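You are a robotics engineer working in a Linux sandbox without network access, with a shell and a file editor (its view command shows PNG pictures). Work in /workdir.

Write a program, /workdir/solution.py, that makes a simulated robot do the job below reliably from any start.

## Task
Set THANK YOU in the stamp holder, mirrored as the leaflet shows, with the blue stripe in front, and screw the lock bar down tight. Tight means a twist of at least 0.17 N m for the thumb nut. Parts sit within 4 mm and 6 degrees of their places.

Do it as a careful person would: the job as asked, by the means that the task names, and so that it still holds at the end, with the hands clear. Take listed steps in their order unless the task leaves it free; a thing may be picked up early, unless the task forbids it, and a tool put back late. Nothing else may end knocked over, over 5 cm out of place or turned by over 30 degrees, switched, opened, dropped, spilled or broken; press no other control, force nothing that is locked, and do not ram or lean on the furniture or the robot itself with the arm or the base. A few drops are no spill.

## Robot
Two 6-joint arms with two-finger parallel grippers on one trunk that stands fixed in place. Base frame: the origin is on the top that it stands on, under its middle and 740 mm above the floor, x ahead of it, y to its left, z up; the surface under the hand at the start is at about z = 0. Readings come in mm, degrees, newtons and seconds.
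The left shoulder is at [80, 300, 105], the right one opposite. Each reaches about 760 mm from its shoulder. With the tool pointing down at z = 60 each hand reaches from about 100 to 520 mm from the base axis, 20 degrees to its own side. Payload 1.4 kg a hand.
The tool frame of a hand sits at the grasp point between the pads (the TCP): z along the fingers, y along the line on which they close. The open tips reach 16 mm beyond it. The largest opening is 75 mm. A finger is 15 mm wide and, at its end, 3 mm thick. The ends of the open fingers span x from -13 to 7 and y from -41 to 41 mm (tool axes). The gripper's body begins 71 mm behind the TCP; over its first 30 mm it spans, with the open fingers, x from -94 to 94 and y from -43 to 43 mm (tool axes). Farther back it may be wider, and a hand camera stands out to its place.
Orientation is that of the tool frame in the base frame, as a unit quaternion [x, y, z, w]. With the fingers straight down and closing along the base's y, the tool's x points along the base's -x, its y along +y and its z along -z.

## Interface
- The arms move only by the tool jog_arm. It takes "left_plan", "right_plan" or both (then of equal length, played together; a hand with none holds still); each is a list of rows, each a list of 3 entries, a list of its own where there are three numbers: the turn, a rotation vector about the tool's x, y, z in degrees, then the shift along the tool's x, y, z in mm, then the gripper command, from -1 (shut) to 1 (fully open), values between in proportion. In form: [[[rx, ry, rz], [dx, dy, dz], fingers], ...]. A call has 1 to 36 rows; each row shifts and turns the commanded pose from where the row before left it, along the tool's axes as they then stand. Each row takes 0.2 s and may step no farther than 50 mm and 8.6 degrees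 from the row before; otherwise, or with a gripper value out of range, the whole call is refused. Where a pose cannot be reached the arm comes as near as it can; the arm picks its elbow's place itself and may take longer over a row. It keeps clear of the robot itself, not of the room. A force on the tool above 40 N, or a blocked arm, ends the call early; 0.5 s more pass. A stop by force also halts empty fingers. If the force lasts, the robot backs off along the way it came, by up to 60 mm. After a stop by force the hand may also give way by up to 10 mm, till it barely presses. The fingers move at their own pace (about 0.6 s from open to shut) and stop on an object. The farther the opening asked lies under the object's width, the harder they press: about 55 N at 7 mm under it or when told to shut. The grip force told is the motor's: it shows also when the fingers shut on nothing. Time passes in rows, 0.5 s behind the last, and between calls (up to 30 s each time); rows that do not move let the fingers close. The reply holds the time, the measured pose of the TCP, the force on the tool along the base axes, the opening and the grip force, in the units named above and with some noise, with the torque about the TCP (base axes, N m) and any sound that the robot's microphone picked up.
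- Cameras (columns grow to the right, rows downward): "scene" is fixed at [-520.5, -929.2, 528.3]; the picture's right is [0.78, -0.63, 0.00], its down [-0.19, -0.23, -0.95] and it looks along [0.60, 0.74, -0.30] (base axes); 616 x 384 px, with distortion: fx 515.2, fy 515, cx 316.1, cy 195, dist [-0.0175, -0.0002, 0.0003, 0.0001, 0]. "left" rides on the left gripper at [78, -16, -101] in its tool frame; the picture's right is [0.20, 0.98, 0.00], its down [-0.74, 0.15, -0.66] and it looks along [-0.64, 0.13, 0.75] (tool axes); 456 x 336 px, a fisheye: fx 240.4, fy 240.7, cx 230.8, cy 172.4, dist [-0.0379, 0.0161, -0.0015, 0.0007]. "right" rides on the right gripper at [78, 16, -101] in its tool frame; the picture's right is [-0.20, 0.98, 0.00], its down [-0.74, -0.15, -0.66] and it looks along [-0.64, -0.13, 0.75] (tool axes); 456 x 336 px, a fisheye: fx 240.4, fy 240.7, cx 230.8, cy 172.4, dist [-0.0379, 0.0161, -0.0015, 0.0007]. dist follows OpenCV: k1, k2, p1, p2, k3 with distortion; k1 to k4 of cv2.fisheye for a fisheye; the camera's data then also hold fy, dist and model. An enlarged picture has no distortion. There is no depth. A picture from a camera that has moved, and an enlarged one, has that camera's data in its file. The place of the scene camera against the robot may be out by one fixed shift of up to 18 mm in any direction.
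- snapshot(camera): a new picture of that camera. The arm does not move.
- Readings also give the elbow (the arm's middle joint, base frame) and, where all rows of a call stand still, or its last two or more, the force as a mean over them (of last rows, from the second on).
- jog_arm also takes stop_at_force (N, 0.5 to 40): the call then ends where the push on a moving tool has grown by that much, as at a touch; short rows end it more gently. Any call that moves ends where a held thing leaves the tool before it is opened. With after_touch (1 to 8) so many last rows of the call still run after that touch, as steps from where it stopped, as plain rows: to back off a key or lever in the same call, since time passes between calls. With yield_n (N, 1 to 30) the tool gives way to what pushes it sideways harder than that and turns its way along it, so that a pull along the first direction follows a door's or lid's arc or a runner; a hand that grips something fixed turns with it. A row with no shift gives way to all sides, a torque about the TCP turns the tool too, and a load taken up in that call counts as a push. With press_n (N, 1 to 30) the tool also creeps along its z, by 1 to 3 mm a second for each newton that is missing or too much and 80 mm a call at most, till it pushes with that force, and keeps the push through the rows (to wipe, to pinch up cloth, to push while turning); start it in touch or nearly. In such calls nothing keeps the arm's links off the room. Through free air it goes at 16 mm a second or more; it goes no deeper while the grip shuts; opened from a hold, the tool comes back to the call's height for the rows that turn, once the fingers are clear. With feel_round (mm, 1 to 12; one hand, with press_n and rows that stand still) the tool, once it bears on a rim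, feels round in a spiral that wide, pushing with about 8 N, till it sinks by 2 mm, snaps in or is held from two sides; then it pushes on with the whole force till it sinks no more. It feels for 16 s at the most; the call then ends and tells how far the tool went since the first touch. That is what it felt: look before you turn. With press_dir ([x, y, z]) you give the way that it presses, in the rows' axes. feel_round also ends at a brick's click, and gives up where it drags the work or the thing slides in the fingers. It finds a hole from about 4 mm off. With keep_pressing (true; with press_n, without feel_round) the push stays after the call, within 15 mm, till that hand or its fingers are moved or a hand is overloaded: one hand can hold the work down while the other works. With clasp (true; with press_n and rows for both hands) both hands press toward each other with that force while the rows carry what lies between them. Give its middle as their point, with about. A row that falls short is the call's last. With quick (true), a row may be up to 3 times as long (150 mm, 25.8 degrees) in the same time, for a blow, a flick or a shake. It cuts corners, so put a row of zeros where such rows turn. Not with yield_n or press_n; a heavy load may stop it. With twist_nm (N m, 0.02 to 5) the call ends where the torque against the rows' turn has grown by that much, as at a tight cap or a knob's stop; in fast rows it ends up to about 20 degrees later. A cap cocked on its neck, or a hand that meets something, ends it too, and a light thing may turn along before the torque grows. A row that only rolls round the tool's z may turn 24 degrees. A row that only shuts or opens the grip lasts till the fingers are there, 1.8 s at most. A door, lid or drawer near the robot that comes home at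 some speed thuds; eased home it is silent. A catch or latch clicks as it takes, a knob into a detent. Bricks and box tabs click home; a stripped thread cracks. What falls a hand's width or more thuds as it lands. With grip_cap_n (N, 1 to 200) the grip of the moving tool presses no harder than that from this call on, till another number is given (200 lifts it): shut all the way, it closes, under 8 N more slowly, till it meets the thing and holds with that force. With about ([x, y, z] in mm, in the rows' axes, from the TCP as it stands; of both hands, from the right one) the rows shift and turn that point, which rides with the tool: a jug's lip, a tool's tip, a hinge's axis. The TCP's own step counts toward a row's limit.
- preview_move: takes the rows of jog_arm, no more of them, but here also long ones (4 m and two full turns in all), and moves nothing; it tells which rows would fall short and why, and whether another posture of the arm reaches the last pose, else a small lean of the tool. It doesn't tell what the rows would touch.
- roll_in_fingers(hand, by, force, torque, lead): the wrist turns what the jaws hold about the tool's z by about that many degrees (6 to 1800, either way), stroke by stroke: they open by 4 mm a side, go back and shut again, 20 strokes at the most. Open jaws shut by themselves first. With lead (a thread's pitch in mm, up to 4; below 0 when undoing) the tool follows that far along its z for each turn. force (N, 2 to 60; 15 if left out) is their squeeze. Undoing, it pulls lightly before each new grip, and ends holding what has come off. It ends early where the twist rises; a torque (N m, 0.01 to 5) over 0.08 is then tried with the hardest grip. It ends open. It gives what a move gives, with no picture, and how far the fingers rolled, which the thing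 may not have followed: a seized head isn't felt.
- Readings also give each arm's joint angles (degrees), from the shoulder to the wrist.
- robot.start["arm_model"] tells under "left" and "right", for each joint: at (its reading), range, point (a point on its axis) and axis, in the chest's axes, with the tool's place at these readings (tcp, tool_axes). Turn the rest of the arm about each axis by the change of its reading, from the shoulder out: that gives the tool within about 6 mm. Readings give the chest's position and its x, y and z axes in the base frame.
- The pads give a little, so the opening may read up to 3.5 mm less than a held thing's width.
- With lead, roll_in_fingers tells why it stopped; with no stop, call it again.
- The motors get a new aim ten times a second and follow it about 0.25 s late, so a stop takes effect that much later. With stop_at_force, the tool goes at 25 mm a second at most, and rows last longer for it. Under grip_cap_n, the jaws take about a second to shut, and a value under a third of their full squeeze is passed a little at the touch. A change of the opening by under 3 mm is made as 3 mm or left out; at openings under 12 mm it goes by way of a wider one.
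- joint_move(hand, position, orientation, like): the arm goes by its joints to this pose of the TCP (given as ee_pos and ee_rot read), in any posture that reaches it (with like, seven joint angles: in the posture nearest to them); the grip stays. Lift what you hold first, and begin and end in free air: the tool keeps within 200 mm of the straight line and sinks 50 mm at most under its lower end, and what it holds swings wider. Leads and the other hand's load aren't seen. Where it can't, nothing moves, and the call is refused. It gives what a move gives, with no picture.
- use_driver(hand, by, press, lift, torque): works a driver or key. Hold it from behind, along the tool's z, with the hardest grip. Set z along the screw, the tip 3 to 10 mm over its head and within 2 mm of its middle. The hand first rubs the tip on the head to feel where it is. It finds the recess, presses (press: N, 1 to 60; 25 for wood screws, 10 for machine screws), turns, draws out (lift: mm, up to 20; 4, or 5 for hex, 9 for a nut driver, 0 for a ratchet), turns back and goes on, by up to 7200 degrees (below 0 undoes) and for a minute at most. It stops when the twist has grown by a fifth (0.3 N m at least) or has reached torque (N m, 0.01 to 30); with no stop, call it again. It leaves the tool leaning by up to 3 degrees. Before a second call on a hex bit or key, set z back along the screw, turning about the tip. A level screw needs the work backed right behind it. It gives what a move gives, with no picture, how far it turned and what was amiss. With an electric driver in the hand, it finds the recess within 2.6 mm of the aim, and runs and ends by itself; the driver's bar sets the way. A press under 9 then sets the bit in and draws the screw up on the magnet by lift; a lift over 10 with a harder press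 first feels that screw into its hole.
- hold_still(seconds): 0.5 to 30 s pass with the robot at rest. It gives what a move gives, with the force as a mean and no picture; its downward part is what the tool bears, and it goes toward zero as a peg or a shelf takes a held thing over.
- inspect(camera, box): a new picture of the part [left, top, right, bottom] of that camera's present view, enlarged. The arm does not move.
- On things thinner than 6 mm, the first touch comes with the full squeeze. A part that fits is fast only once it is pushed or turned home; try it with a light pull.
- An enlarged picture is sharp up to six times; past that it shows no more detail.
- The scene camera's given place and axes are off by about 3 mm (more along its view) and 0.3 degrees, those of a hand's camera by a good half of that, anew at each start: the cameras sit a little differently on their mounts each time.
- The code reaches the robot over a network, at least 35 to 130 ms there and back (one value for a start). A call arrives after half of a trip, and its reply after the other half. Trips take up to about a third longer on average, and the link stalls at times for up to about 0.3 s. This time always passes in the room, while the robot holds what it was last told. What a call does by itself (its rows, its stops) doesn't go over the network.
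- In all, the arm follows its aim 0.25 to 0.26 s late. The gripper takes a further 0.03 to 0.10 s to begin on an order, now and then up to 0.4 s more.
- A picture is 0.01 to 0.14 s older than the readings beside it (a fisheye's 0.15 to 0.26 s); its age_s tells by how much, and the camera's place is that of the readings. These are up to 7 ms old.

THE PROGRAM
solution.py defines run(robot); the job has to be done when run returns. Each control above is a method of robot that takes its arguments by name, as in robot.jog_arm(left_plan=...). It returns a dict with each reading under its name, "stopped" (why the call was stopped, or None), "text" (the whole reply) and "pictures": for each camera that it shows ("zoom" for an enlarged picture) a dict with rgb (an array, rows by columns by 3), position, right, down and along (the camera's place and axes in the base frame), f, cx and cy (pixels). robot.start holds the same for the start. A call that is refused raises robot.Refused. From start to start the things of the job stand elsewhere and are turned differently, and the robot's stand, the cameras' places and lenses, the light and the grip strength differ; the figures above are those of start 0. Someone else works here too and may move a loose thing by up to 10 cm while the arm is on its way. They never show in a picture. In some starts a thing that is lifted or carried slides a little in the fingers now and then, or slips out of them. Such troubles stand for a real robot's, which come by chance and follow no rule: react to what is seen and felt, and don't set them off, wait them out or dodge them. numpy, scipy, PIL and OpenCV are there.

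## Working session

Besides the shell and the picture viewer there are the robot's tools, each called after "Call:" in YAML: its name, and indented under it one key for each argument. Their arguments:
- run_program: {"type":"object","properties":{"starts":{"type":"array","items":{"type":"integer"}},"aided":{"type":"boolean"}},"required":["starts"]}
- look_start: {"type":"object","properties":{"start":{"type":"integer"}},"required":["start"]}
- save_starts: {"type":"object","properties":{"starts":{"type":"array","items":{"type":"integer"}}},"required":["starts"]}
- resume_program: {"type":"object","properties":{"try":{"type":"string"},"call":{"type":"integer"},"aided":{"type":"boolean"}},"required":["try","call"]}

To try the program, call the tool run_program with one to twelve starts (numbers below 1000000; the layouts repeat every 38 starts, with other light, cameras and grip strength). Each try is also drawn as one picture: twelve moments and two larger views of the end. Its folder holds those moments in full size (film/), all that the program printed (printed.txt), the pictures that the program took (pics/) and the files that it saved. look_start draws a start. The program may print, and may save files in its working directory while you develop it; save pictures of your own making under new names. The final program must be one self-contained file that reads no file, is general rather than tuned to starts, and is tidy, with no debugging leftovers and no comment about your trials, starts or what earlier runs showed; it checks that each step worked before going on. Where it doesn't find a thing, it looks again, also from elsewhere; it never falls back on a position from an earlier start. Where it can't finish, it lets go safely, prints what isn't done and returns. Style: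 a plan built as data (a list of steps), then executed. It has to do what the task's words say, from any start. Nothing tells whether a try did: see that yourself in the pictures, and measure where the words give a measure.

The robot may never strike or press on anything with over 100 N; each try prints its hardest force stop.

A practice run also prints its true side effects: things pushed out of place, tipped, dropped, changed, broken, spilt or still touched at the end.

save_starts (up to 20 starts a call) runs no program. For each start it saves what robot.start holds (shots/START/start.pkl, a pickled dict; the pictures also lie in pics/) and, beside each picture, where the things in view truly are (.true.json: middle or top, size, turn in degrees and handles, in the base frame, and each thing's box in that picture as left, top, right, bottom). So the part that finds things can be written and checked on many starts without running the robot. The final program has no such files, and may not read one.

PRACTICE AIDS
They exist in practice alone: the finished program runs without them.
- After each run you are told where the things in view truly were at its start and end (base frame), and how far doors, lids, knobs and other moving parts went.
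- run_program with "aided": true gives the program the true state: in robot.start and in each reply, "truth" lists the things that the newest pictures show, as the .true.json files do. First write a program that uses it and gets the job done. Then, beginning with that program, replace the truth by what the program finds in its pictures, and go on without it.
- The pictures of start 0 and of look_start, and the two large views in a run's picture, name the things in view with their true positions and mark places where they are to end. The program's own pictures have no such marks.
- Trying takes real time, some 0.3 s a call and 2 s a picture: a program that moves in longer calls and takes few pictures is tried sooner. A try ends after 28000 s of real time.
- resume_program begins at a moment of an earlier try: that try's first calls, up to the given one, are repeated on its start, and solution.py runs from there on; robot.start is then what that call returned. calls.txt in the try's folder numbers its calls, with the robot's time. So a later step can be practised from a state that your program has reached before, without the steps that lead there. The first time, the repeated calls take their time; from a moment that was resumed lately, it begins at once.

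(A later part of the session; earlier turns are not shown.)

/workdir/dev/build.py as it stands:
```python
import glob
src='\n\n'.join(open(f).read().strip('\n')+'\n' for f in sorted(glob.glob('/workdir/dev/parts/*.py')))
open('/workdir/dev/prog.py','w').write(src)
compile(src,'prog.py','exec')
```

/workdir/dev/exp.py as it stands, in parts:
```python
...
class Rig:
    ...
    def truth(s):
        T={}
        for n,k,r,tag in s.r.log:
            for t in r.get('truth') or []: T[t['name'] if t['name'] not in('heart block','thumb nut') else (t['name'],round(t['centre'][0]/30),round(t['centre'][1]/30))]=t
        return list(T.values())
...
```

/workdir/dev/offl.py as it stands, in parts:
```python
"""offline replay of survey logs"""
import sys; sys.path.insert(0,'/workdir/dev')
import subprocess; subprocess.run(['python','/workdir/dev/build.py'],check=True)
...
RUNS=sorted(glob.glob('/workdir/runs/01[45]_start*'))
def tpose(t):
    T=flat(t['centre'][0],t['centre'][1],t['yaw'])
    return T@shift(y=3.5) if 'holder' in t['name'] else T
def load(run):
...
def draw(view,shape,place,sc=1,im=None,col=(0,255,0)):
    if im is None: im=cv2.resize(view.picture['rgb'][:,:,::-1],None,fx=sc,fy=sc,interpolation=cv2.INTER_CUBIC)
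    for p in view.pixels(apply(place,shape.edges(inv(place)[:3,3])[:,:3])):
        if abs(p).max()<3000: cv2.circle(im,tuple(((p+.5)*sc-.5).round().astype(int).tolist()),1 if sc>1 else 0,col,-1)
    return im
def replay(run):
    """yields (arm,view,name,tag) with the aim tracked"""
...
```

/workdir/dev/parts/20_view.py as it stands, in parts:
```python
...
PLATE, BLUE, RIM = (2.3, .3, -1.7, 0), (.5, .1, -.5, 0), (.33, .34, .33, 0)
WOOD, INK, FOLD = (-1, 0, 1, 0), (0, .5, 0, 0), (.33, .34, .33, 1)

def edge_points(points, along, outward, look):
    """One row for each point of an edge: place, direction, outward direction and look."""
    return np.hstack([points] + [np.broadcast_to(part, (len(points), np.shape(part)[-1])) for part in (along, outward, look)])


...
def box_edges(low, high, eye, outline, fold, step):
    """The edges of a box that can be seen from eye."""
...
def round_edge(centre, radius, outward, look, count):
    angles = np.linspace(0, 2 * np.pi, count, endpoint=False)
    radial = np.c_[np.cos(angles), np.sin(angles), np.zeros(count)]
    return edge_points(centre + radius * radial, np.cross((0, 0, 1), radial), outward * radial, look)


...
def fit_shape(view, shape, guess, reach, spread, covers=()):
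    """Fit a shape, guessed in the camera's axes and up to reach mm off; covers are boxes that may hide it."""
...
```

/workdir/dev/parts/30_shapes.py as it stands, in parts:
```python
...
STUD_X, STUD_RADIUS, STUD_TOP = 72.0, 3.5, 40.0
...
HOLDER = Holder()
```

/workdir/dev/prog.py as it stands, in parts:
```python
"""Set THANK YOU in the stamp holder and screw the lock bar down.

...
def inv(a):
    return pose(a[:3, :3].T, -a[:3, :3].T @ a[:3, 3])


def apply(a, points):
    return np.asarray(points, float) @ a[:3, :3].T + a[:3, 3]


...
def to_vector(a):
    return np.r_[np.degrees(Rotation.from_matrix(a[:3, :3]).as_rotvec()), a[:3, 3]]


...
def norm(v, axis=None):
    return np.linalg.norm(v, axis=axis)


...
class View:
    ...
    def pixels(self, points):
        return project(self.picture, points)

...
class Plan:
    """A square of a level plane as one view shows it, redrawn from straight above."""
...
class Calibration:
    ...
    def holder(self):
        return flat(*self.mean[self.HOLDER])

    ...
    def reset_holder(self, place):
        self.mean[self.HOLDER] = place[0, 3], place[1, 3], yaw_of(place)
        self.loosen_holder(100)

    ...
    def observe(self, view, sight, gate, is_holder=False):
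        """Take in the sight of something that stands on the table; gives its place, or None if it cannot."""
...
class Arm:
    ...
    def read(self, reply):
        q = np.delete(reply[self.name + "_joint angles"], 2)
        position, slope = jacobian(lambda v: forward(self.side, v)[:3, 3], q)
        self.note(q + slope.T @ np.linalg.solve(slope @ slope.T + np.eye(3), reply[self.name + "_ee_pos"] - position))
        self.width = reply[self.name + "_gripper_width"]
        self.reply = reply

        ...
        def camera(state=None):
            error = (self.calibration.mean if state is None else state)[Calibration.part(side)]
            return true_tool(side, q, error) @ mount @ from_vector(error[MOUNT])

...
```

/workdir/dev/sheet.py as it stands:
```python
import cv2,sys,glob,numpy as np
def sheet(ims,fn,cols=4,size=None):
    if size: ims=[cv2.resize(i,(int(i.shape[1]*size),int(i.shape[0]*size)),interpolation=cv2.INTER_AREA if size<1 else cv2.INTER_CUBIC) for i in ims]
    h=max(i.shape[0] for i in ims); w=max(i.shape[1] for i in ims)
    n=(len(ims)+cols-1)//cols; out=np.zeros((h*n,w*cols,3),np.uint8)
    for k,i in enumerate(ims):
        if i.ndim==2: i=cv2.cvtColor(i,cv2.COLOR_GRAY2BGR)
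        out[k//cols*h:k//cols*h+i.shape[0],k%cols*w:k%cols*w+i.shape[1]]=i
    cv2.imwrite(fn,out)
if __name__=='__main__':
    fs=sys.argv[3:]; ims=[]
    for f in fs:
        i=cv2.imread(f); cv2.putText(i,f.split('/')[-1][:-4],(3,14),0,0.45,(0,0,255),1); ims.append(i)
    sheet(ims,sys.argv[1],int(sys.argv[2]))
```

View /tmp/a.png

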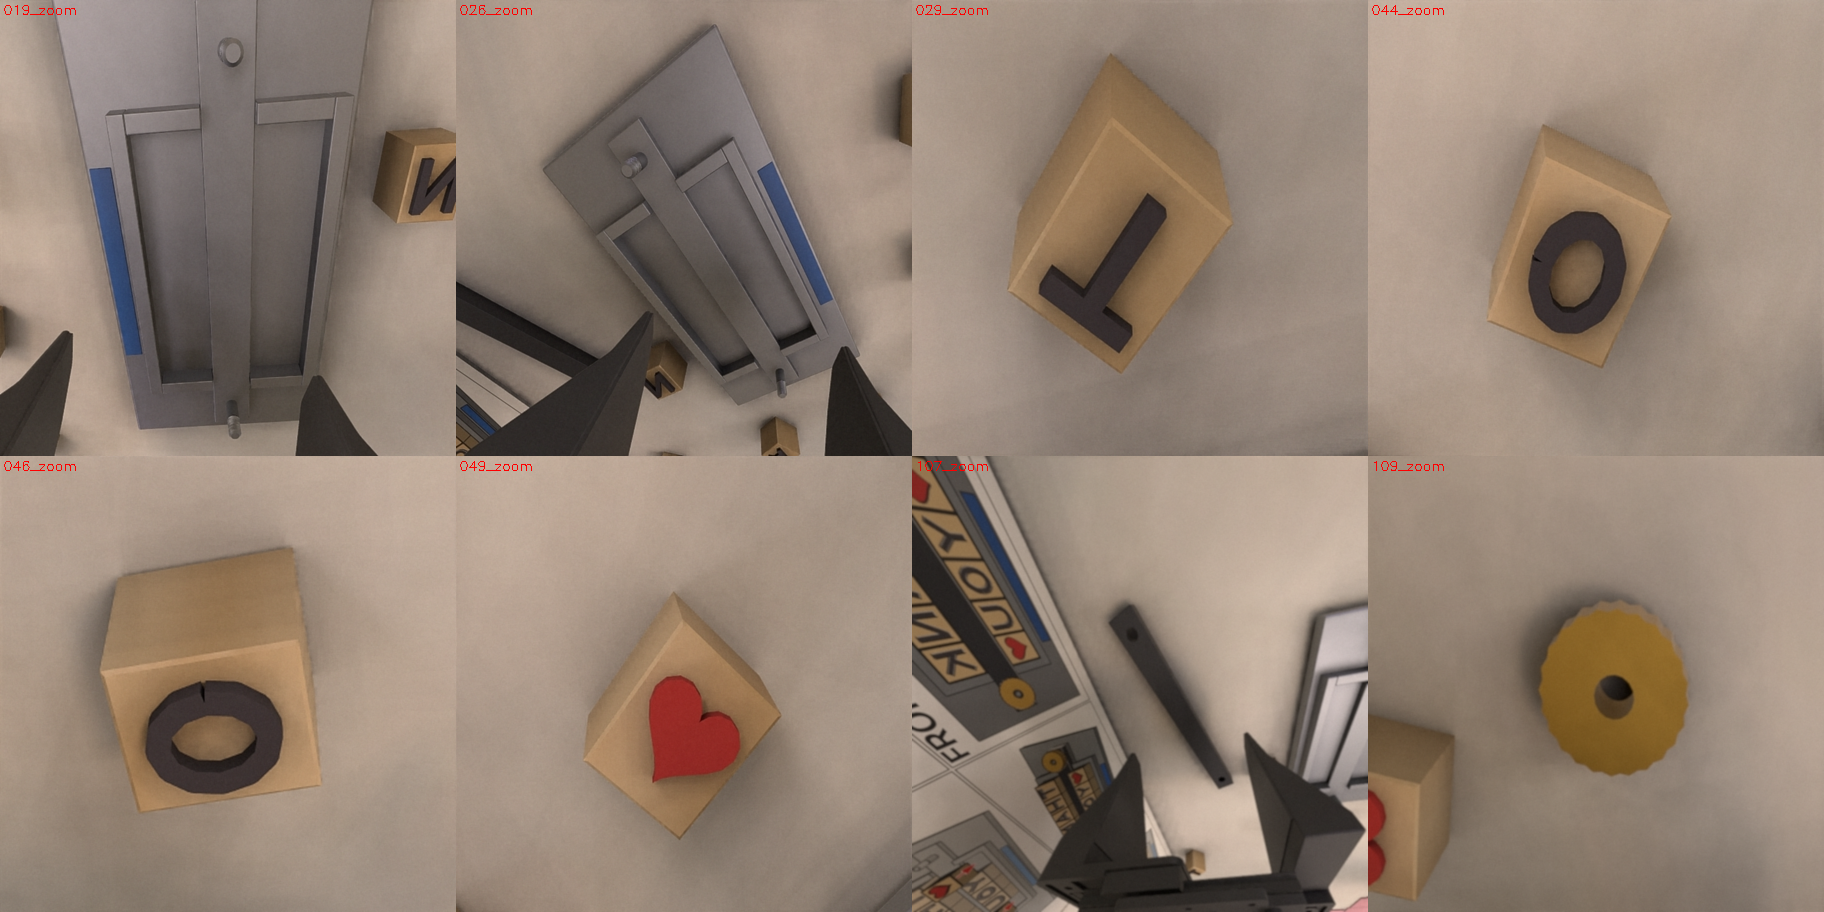

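```bash
cd /workdir/dev; cat > /tmp/t.py <<'E'
import sys; sys.path.insert(0,'/workdir/dev')
from offl import *
ims=[];nuts=[];bars=[]
for run in RUNS:
    cal,arms,truth,views=load(run); best={}
    for a,v,n,tag in views:
        if n!='inspect': continue
        for key,t in truth.items():
            nm=t['name']
            if nm in('letter e block','letter l block','thumb nut','lock bar'):
                p=v.pixels(apply(inv(v.camera()),np.array([t['centre']],float)))[0]
                d=abs(p-228).max()
                if d<170 and (key not in best or d<best[key][0]): best[key]=(d,v,t)
    for key,(d,v,t) in best.items():
        big='bar' in t['name']
        pl=Plan(v,t['centre'],110 if big else 45,32 if 'letter' in t['name'] else 12,.75 if big else .3)
        im=np.clip(np.exp(pl.log)-8,0,255).astype(np.uint8)[::-1,:,::-1].copy()
        cv2.putText(im,run[-7:]+' '+t['name'][:8]+' %d'%t['yaw'],(3,14),0,.45,(0,0,255),1)
        (ims if 'letter' in t['name'] else bars if big else nuts).append(im)
sheet(ims+nuts+bars,'/tmp/a.png',7,.85)
E
python /tmp/t.py
```

```text
(no output)
```

View /tmp/a.png

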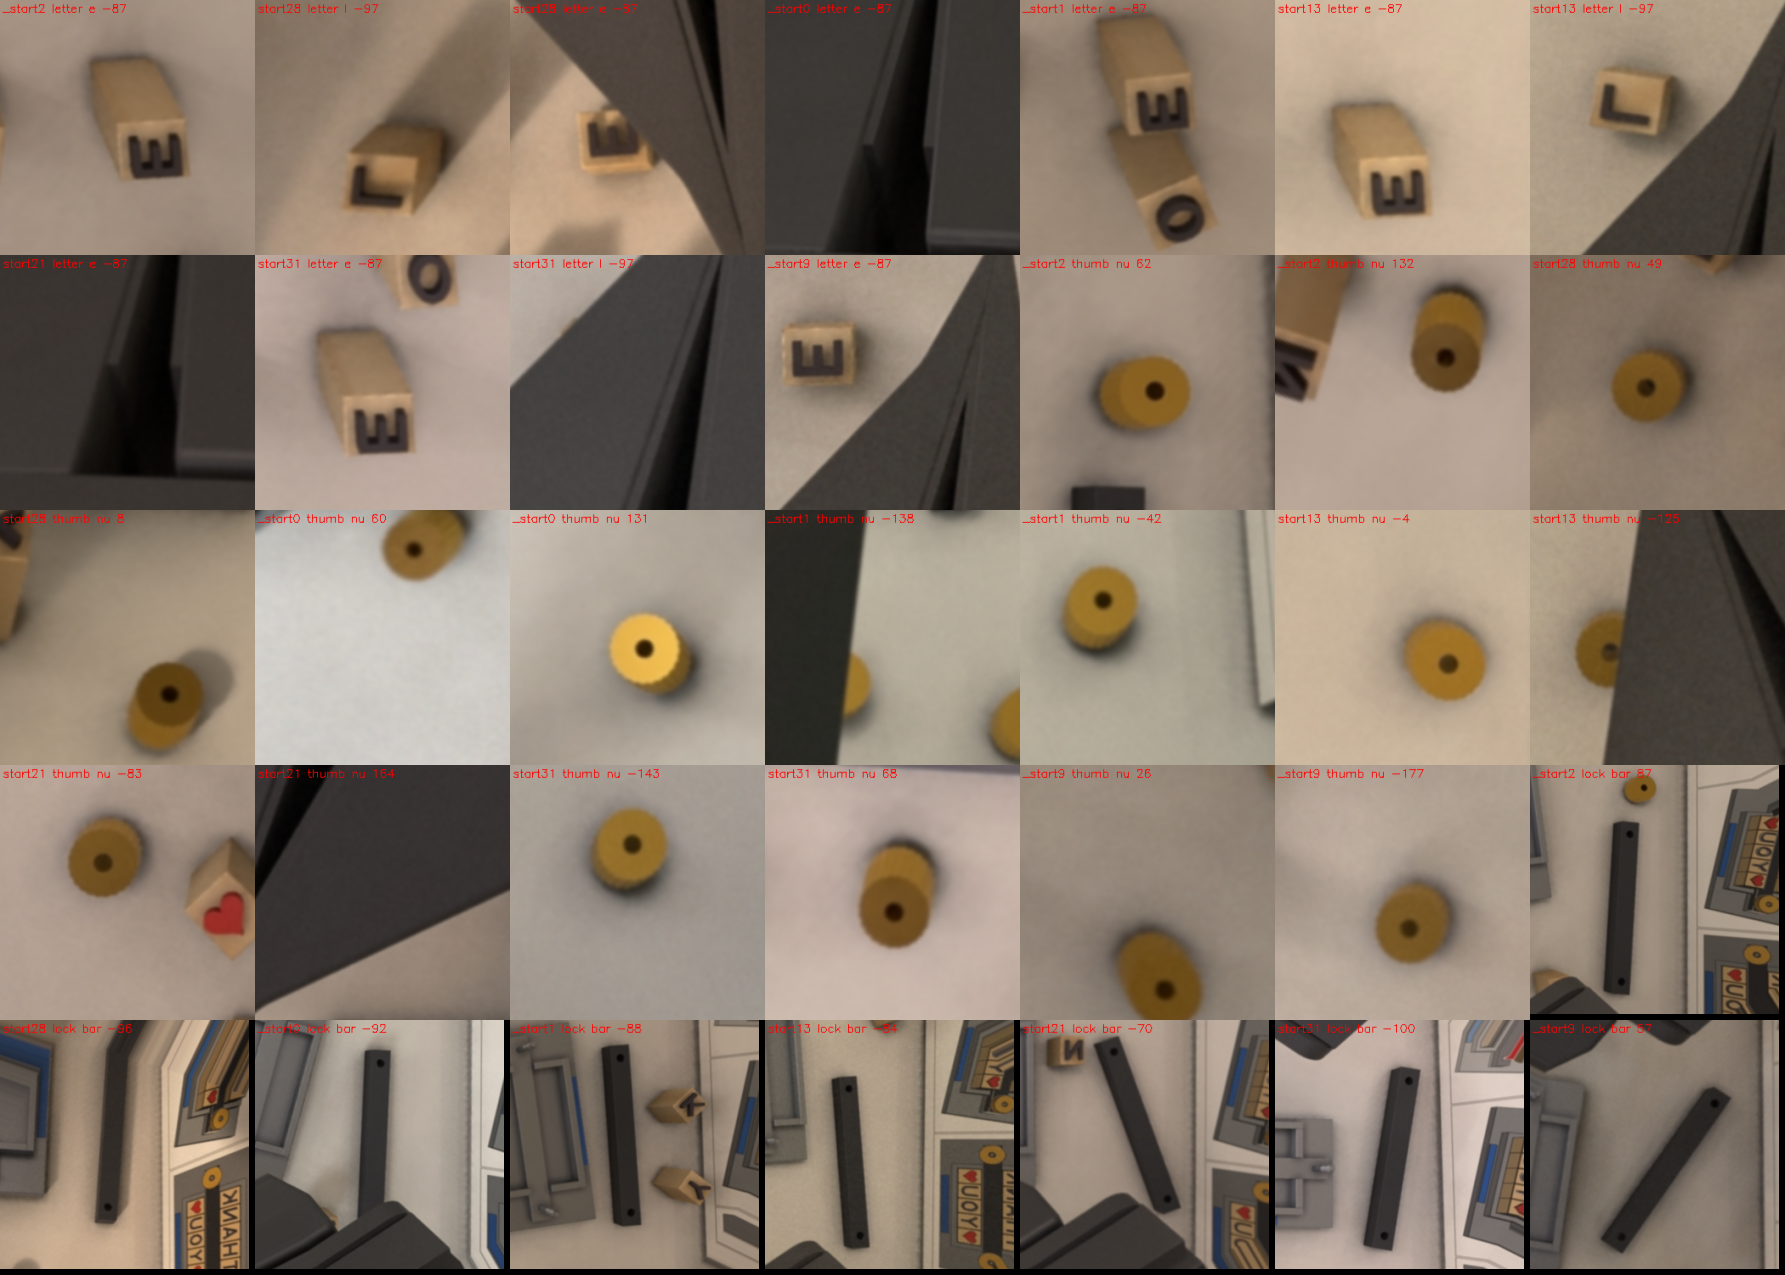

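```bash
cd /workdir/dev; cat >> parts/30_shapes.py <<'E'

# The middle lines of each letter's strokes, as seen on its block from above.
RING = [(5.6 * np.cos(t), 7.1 * np.sin(t)) for t in np.linspace(0, 2 * np.pi, 25)]
BOWL = [(5.5 * np.cos(t), -1.8 - 5.4 * np.sin(t)) for t in np.linspace(0, np.pi, 13)]
STROKES = {
    "T": [[(-7, 7), (7, 7)], [(0, 7), (0, -8.5)]],
    "H": [[(-5.5, -8.5), (-5.5, 8.5)], [(5.5, -8.5), (5.5, 8.5)], [(-5.5, 0), (5.5, 0)]],
    "A": [[(-6.1, -8.1), (0, 8.1), (6.1, -8.1)], [(-4, -3.2), (4, -3.2)]],
    "N": [[(-5.7, -8.5), (-5.7, 8.5)], [(5.7, -8.5), (5.7, 8.5)], [(-5.3, -7.7), (5.3, 7.7)]],
    "K": [[(5.7, -8.5), (5.7, 8.5)], [(-6.1, 7.7), (5, -2.3)], [(-6.1, -7.7), (1, .8)]],
    "Y": [[(0, -8.5), (0, -.7)], [(-6.2, 7.6), (0, -.7), (6.2, 7.6)]],
    "O": [RING + RING[1:2]],
    "U": [[(5.5, 8.5)] + BOWL + [(-5.5, 8.5)]],
    "V": [[(-6.1, 8.1), (0, -8.1), (6.1, 8.1)]],
    "E": [[(5.7, -8.5), (5.7, 8.5)], [(-7, 7), (5.7, 7)], [(-4.5, 0), (5.7, 0)], [(-7, -7), (5.7, -7)]],
    "L": [[(5.7, -8.5), (5.7, 8.5)], [(-7, -7), (5.7, -7)]],
}
STROKE_WIDTH = 3.0


def glyph_outlines(name):
    """Polygons that together cover a glyph."""
    if name == "heart":
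        t = np.linspace(0, 2 * np.pi, 60)
        y = 13 * np.cos(t) - 5 * np.cos(2 * t) - 2 * np.cos(3 * t) - np.cos(4 * t)
        return [np.c_[7.8 * np.sin(t) ** 3, .495 * y + 1.2]]
    outlines = []
    for line in map(np.array, STROKES[name]):
        across = np.diff(line, axis=0)[:, ::-1] * (1, -1)
        across *= STROKE_WIDTH / 2 / norm(across, 1)[:, None]
        outlines += [np.array([a + n, b + n, b - n, a - n]) for a, b, n in zip(line, line[1:], across)]
        outlines += [np.array([p + m, p + n, p - m, p - n]) for p, m, n in zip(line[1:], across, across[1:])]
    return outlines


class Block:
    """A wooden block with a raised glyph, upright toward +y; its origin is the middle of its foot."""
    size, kind = 30.0, "block"
    low, high = (-10, -12, 0), (10, 12, 30)
    relief = 33.0
    raster, half = 10, 16

    def __init__(self, name):
        self.name = name
        self.turns = 2 if name in ("H", "N", "O") else 1
        self.mask = np.zeros((2 * self.half * self.raster + 1,) * 2, np.uint8)
        for outline in glyph_outlines(name):
            cv2.fillPoly(self.mask, [((outline + self.half) * self.raster).round().astype(np.int32)], 1)
        rim = np.vstack([c[::10, 0] for c in cv2.findContours(self.mask, cv2.RETR_LIST, cv2.CHAIN_APPROX_NONE)[0]])
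        slope = np.dstack(np.gradient(cv2.GaussianBlur(self.mask.astype(np.float32), (0, 0), 5))[::-1])[rim[:, 1], rim[:, 0]]
        straight = norm(slope, 1) > .92 * np.median(norm(slope, 1))
        self.rim = rim[straight] / self.raster - self.half
        self.outward = -slope[straight] / norm(slope[straight], 1)[:, None]

    def inked(self, points):
        index = np.clip(((points + self.half) * self.raster).round().astype(int), 0, len(self.mask) - 1)
        return self.mask[index[..., 1], index[..., 0]] > 0

    def edges(self, eye):
        edges = box_edges(self.low, self.high, eye, WOOD, FOLD, 1.5)
        if eye[2] > self.relief + 5:
            facing = ((eye[:2] - self.rim) * self.outward).sum(1) > 0
            z = np.where(facing, self.high[2], self.relief)
            run = (eye[:2] - self.rim) / (eye[2] - z)[:, None]
            heights = np.linspace(self.high[2], self.relief, 6)[:, None] - z
            clear = ~self.inked(self.rim + .5 * self.outward + heights[..., None] * run).any(0)
            outward = np.c_[self.outward, np.zeros(len(z))]
            edges.append(edge_points(np.c_[self.rim, z], np.cross((0, 0, 1), outward), outward, INK)[clear])
        return np.vstack(edges)


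class Bar:
    """The lock bar, with its length along x."""
    size, kind, name, turns = 120.0, "bar", "bar", 2
    low, high = (-82, -9, 0), (82, 9, 12)
    hole = 3.6

    def edges(self, eye):
        return np.vstack(box_edges(self.low, self.high, eye, INK, None, 2.5)
                         + [round_edge((s * STUD_X, 0, self.high[2]), self.hole, 1, FOLD, 12) for s in (-1, 1)])


class Nut:
    """A knurled thumb nut."""
    size, kind, name, turns = 25.0, "nut", "nut", 360
    low, high = (-12.5, -12.5, 0), (12.5, 12.5, 13)
    radius, hole = 12.3, 3.2

    def edges(self, eye):
        top = round_edge((0, 0, self.high[2]), self.radius, 1, BRASS, 48)
        foot = round_edge((0, 0, 0), self.radius, 1, BRASS, 48)
        facing = ((eye - top[:, :3]) * top[:, 6:9]).sum(1) > 0
        top[facing, 9:] = FOLD
        return np.vstack([top, foot[facing], round_edge((0, 0, self.high[2]), self.hole, 1, FOLD, 20)])


BLOCKS = {name: Block(name) for name in list(STROKES) + ["heart"]}
BAR, NUT = Bar(), Nut()
E
python - <<'E'
s=open('/workdir/dev/parts/20_view.py').read()
s=s.replace("WOOD, INK, FOLD = (-1, 0, 1, 0), (0, .5, 0, 0), (.33, .34, .33, 1)","WOOD, BRASS, INK, FOLD = (-1, 0, 1, 0), (-.5, 0, .5, 0), (0, .5, 0, 0), (.33, .34, .33, 1)")
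open('/workdir/dev/parts/20_view.py','w').write(s)
E
cat > /tmp/t.py <<'E'
import sys; sys.path.insert(0,'/workdir/dev')
from offl import *
cal,arms,views,log=replay('/workdir/runs/018_start21')
def shape_of(t):
    n=t['name']
    return BAR if 'bar' in n else NUT if 'nut' in n else BLOCKS['heart'] if 'heart' in n else BLOCKS[n.split()[1].upper()]
H=[tpose(t) for t in log[0][2]['truth'] if 'holder' in t['name']][0]
cal.reset_holder(H); ims=[]; first=True
for a,v,n,tag in views:
    if n!='inspect': continue
    if not tag:
        si=fit_shape(v,HOLDER,inv(v.camera())@cal.holder,25,[4,4,4,15,15,20])
        if si.score>.45: cal.observe(v,si,6,True); print('holder %.2f %.1f'%(si.score,si.surprise))
        continue
    t=tag['t']; sh=shape_of(t); g=cal.holder@inv(H)@tpose(t)
    t0=time.time(); si=fit_shape(v,sh,inv(v.camera())@g,6,[2,2,4,5,5,5]); dt=time.time()-t0
    d=to_vector(inv(g)@v.camera()@si.pose)
    if sh is NUT: si.cov[2,2]+=1e4
    r=cal.observe(v,si,6)
    print(sh.name,'%.2f %.2f sur %.1f %.3fs'%(si.score,si.shown,si.surprise,dt),d,np.sqrt(np.diag(si.cov)))
    ims.append(draw(v,sh,si.pose))
sheet([ims[i] for i in (0,1,2,3,4,5,6,8,9,10,11,12,14,16,17,20,21,22,23,24,25,26,27)if i<len(ims)],'/tmp/a.png',6,.68)
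E
python /tmp/t.py
```

```text
Traceback (most recent call last):
  File "/tmp/t.py", line 2, in <module>
    from offl import *
  File "/workdir/dev/offl.py", line 4, in <module>
    from prog import *
  File "/workdir/dev/prog.py", line 519, in <module>
    BLOCKS = {name: Block(name) for name in list(STROKES) + ["heart"]}
                    ~~~~~^^^^^^
  File "/workdir/dev/prog.py", line 469, in __init__
    for outline in glyph_outlines(name):
                   ~~~~~~~~~~~~~~^^^^^^
  File "/workdir/dev/prog.py", line 452, in glyph_outlines
    across *= STROKE_WIDTH / 2 / norm(across, 1)[:, None]
numpy._core._exceptions._UFuncOutputCastingError: Cannot cast ufunc 'multiply' output from dtype('float64') to dtype('int64') with casting rule 'same_kind'
```

View /tmp/a.png

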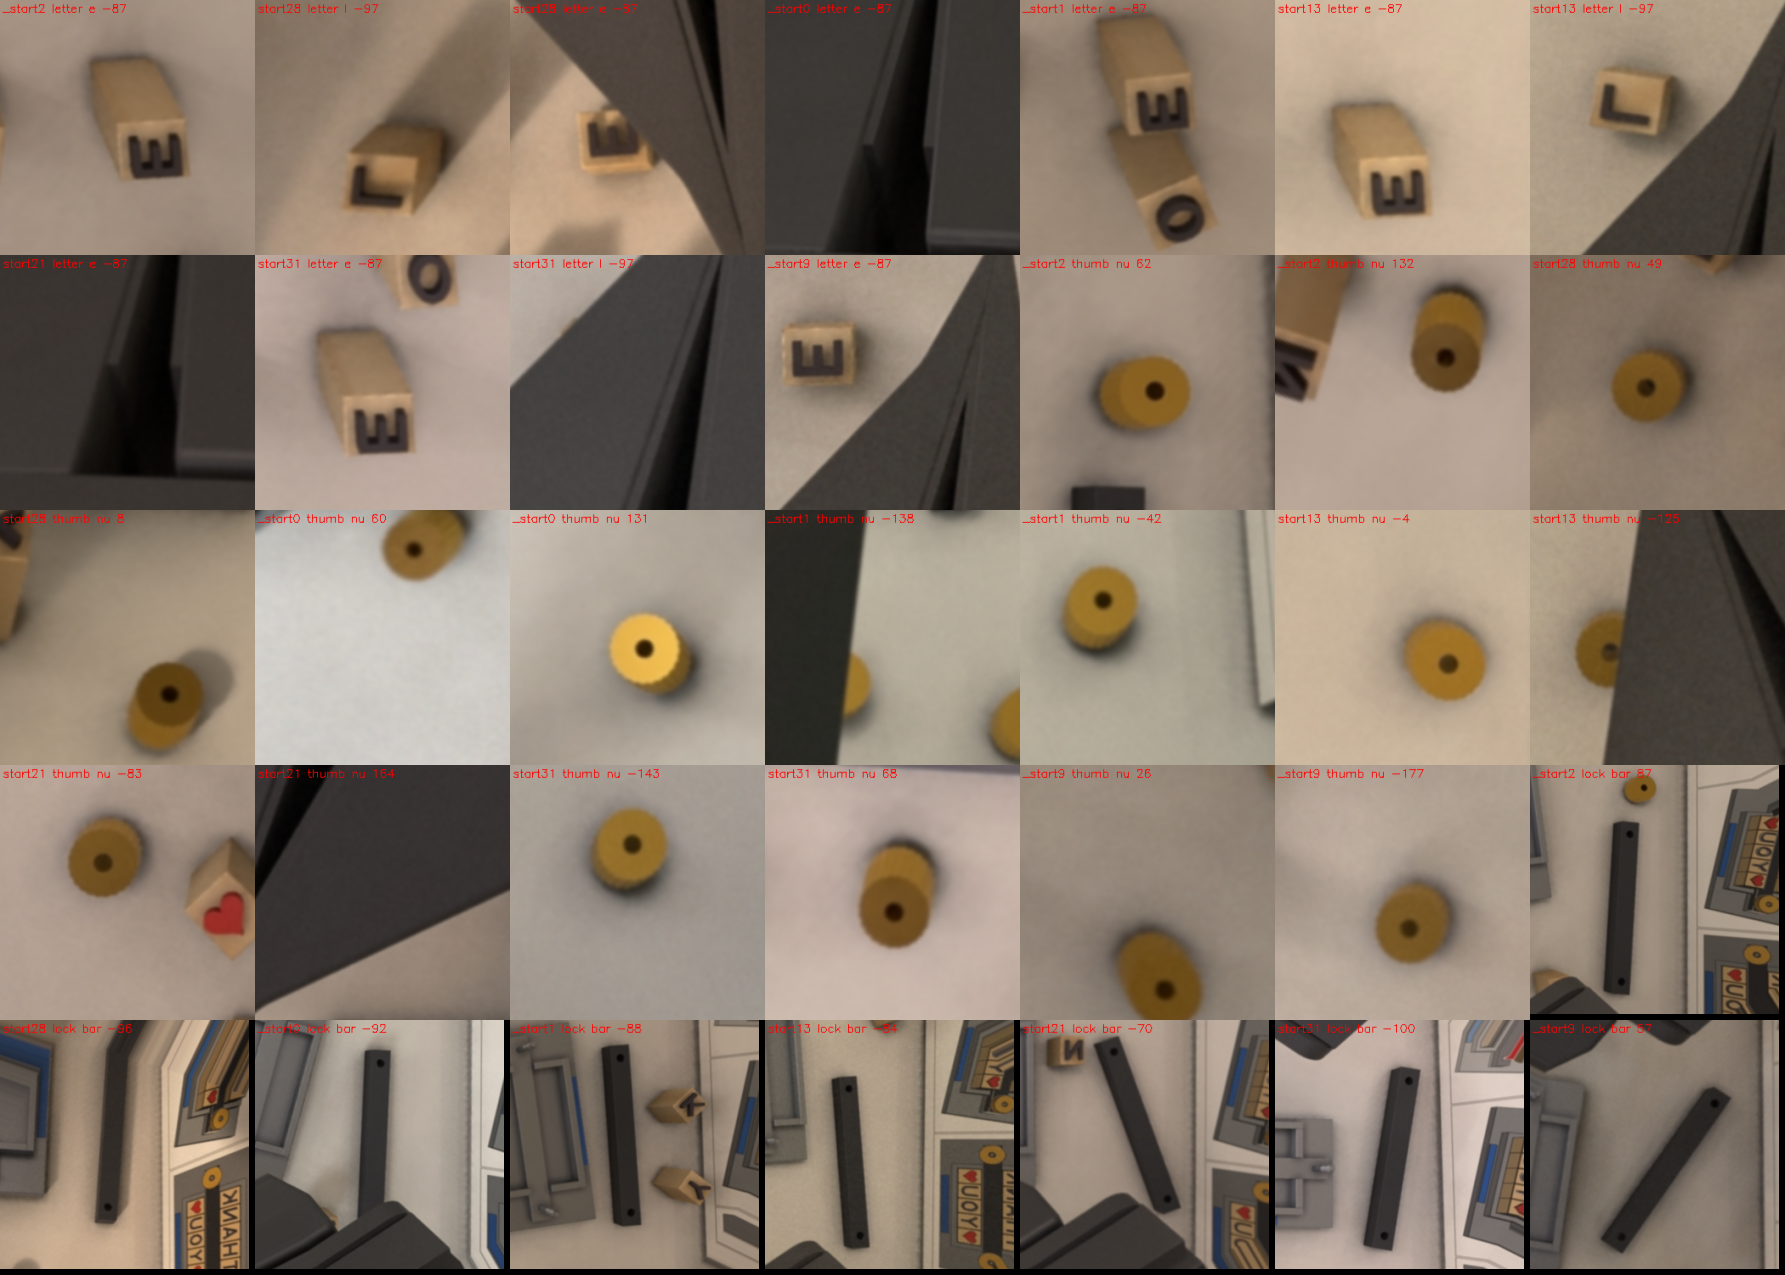

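```bash
cd /workdir/dev; sed -i 's/across = np.diff(line, axis=0)\[:, ::-1\] \* (1, -1)/across = np.diff(line, axis=0)[:, ::-1] * (1.0, -1.0)/' parts/30_shapes.py; python /tmp/t.py
```

```text
holder 0.62 0.6
holder 0.55 1.2
holder 0.63 1.6
holder 0.55 2.2
holder 0.56 1.2
holder 0.65 1.2
holder 0.62 3.1
T 0.65 1.00 sur 1.2 0.019s [ 0.59  0.27 -0.56  0.25 -1.2  -0.29] [0.53 0.53 0.56 0.23 0.25 0.92]
T 0.00 1.00 sur 0.0 0.018s [-0.    0.03 -0.01  0.27 -0.   -0.13] [ 898.68  877.32  443.07  615.63 1000.    922.69]
A 0.67 1.00 sur 2.6 0.018s [-0.08 -0.03  0.15 -0.86  0.86 -2.94] [0.54 0.54 0.56 0.22 0.18 0.95]
A 0.60 1.00 sur 2.1 0.019s [ 0.15 -0.9   0.05 -0.22  0.38 -1.47] [0.54 0.55 0.58 0.42 0.18 0.99]
K 0.60 1.00 sur 0.8 0.020s [-0.04 -0.26  0.19 -0.19 -1.45 -0.73] [0.56 0.53 0.56 0.24 0.18 0.91]
K 0.58 1.00 sur 2.2 0.025s [ 0.96 -0.55  0.67  2.39 -1.05 -1.53] [0.55 0.53 0.54 0.29 0.36 0.97]
O 0.56 1.00 sur 2.2 0.019s [ 0.26  0.37 -0.14 -0.07  0.42 -2.33] [0.55 0.53 0.59 0.2  0.24 0.97]
O 0.53 1.00 sur 4.0 0.021s [ 0.97  0.43  1.32  1.6  -0.43 -4.41] [0.54 0.55 0.61 0.47 0.2  0.99]
heart 0.68 1.00 sur 1.1 0.016s [-0.03  0.19 -0.6   0.28 -0.02 -1.26] [0.54 0.54 0.58 0.22 0.2  0.97]
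heart 0.56 1.00 sur 1.6 0.020s [ 0.1  -0.89 -0.1  -0.32 -1.44 -0.2 ] [0.57 0.55 0.61 0.42 0.19 0.95]
nut 0.44 1.00 sur 2.9 0.010s [-0.08  1.82  0.   -0.22 -1.02 -2.74] [   1.26    0.91 1004.99    0.31    0.27    1.25]
nut 0.45 1.00 sur 1.9 0.011s [-0.63  0.27  0.   -0.54 -0.42 -2.81] [   1.13    1.2  1004.99    0.59    0.51    1.37]
V 0.62 1.00 sur 0.3 0.019s [ 0.17  0.08 -0.45 -0.2  -1.56 -0.06] [0.54 0.55 0.57 0.18 0.25 0.97]
V 0.60 1.00 sur 1.6 0.020s [ 0.45  0.75 -0.22  0.41 -0.64 -0.23] [0.54 0.53 0.53 0.32 0.29 0.95]
holder 0.52 1.1
holder 0.46 2.2
holder 0.64 2.3
holder 0.55 2.1
H 0.66 1.00 sur 1.8 0.017s [-0.19 -0.06  0.22 -0.99 -1.88 -2.35] [0.54 0.53 0.56 0.2  0.21 0.96]
H 0.53 1.00 sur 1.8 0.024s [ 0.26  0.49 -0.15 -1.96 -1.75 -2.19] [0.55 0.53 0.55 0.3  0.35 0.95]
N 0.58 1.00 sur 2.7 0.017s [-0.36  0.82  0.71  2.83 -0.26 -2.89] [0.54 0.53 0.55 0.24 0.18 0.87]
N 0.49 1.00 sur 2.9 0.023s [-1.41 -0.1   0.37  2.01 -0.24 -1.64] [0.55 0.56 0.58 0.19 0.43 0.94]
heart 0.60 1.00 sur 1.0 0.017s [-0.21 -0.44 -0.63 -1.59 -0.19 -0.61] [0.56 0.53 0.57 0.23 0.19 0.93]
heart 0.53 1.00 sur 1.9 0.023s [ 0.94 -0.32 -0.23 -1.67 -1.12 -1.1 ] [0.56 0.54 0.54 0.26 0.38 0.95]
Y 0.64 1.00 sur 0.9 0.017s [-0.03  0.38 -0.08  2.32  0.89 -0.72] [0.56 0.53 0.57 0.23 0.19 0.97]
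Y 0.63 1.00 sur 1.8 0.019s [-0.77  0.2   0.61  2.02  0.05 -1.26] [0.55 0.53 0.55 0.18 0.39 1.08]
U 0.57 1.00 sur 0.3 0.018s [ 0.08  0.11 -0.22  1.3  -0.07  0.27] [0.54 0.52 0.56 0.17 0.24 0.93]
U 0.50 1.00 sur 1.0 0.021s [-0.54  0.27  0.53  1.95 -0.04  0.14] [0.58 0.55 0.63 0.43 0.2  0.94]
bar 0.65 1.00 sur 8.8 0.012s [ 3.41 -0.26 -0.32 -2.96 -2.27 -8.07] [1.08 1.23 0.28 0.65 0.2  0.66]
bar 0.59 1.00 sur 7.2 0.012s [ 5.36 -0.36 -0.33 -2.72 -0.4  -4.88] [1.74 1.34 0.24 0.37 0.24 1.67]
nut 0.45 1.00 sur 1.8 0.010s [ 0.56  0.92  0.    1.46 -0.73 -1.75] [   1.07    1.16 1004.99    0.27    0.31    1.22]
nut 0.49 1.00 sur 5.3 0.010s [-1.64  3.85  0.   -0.15 -2.07 -3.75] [   1.      0.91 1004.99    0.49    0.26    1.25]
holder 0.57 2.9
```

```bash
cd /workdir/dev; cat > /tmp/t.py <<'E'
import sys; sys.path.insert(0,'/workdir/dev')
from offl import *
cal,arms,views,log=replay('/workdir/runs/018_start21')
def shape_of(t):
    n=t['name']
    return BAR if 'bar' in n else NUT if 'nut' in n else BLOCKS['heart'] if 'heart' in n else BLOCKS[n.split()[1].upper()]
H=[tpose(t) for t in log[0][2]['truth'] if 'holder' in t['name']][0]
cal.reset_holder(H); ims=[]; first=True
for a,v,n,tag in views:
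    if n!='inspect': continue
    if not tag:
        si=fit_shape(v,HOLDER,inv(v.camera())@cal.holder,25,[4,4,4,15,15,20])
        if si.score>.45: cal.observe(v,si,6,True)
        continue
    t=tag['t']; sh=shape_of(t); g=cal.holder@inv(H)@tpose(t)
    si=fit_shape(v,sh,inv(v.camera())@g,6,[2,2,4,5,5,5])
    if sh is BAR or sh is NUT or sh.name in 'AK':
        v.picture['rgb']=(255*(v.picture['rgb']/255.)**.6).astype(np.uint8)
        im=draw(v,sh,si.pose,2)
        ims.append(im if sh is BAR else im[150:750,150:750] if sh is NUT else cv2.resize(im,(600,600),interpolation=cv2.INTER_AREA))
    if sh is not BAR: cal.observe(v,si,6)
sheet([ims[6],ims[7]],'/tmp/b.png',2)
sheet([ims[i] for i in (0,3,4,5,8,9)],'/tmp/a.png',3)
E
python /tmp/t.py
```

```text
(no output)
```

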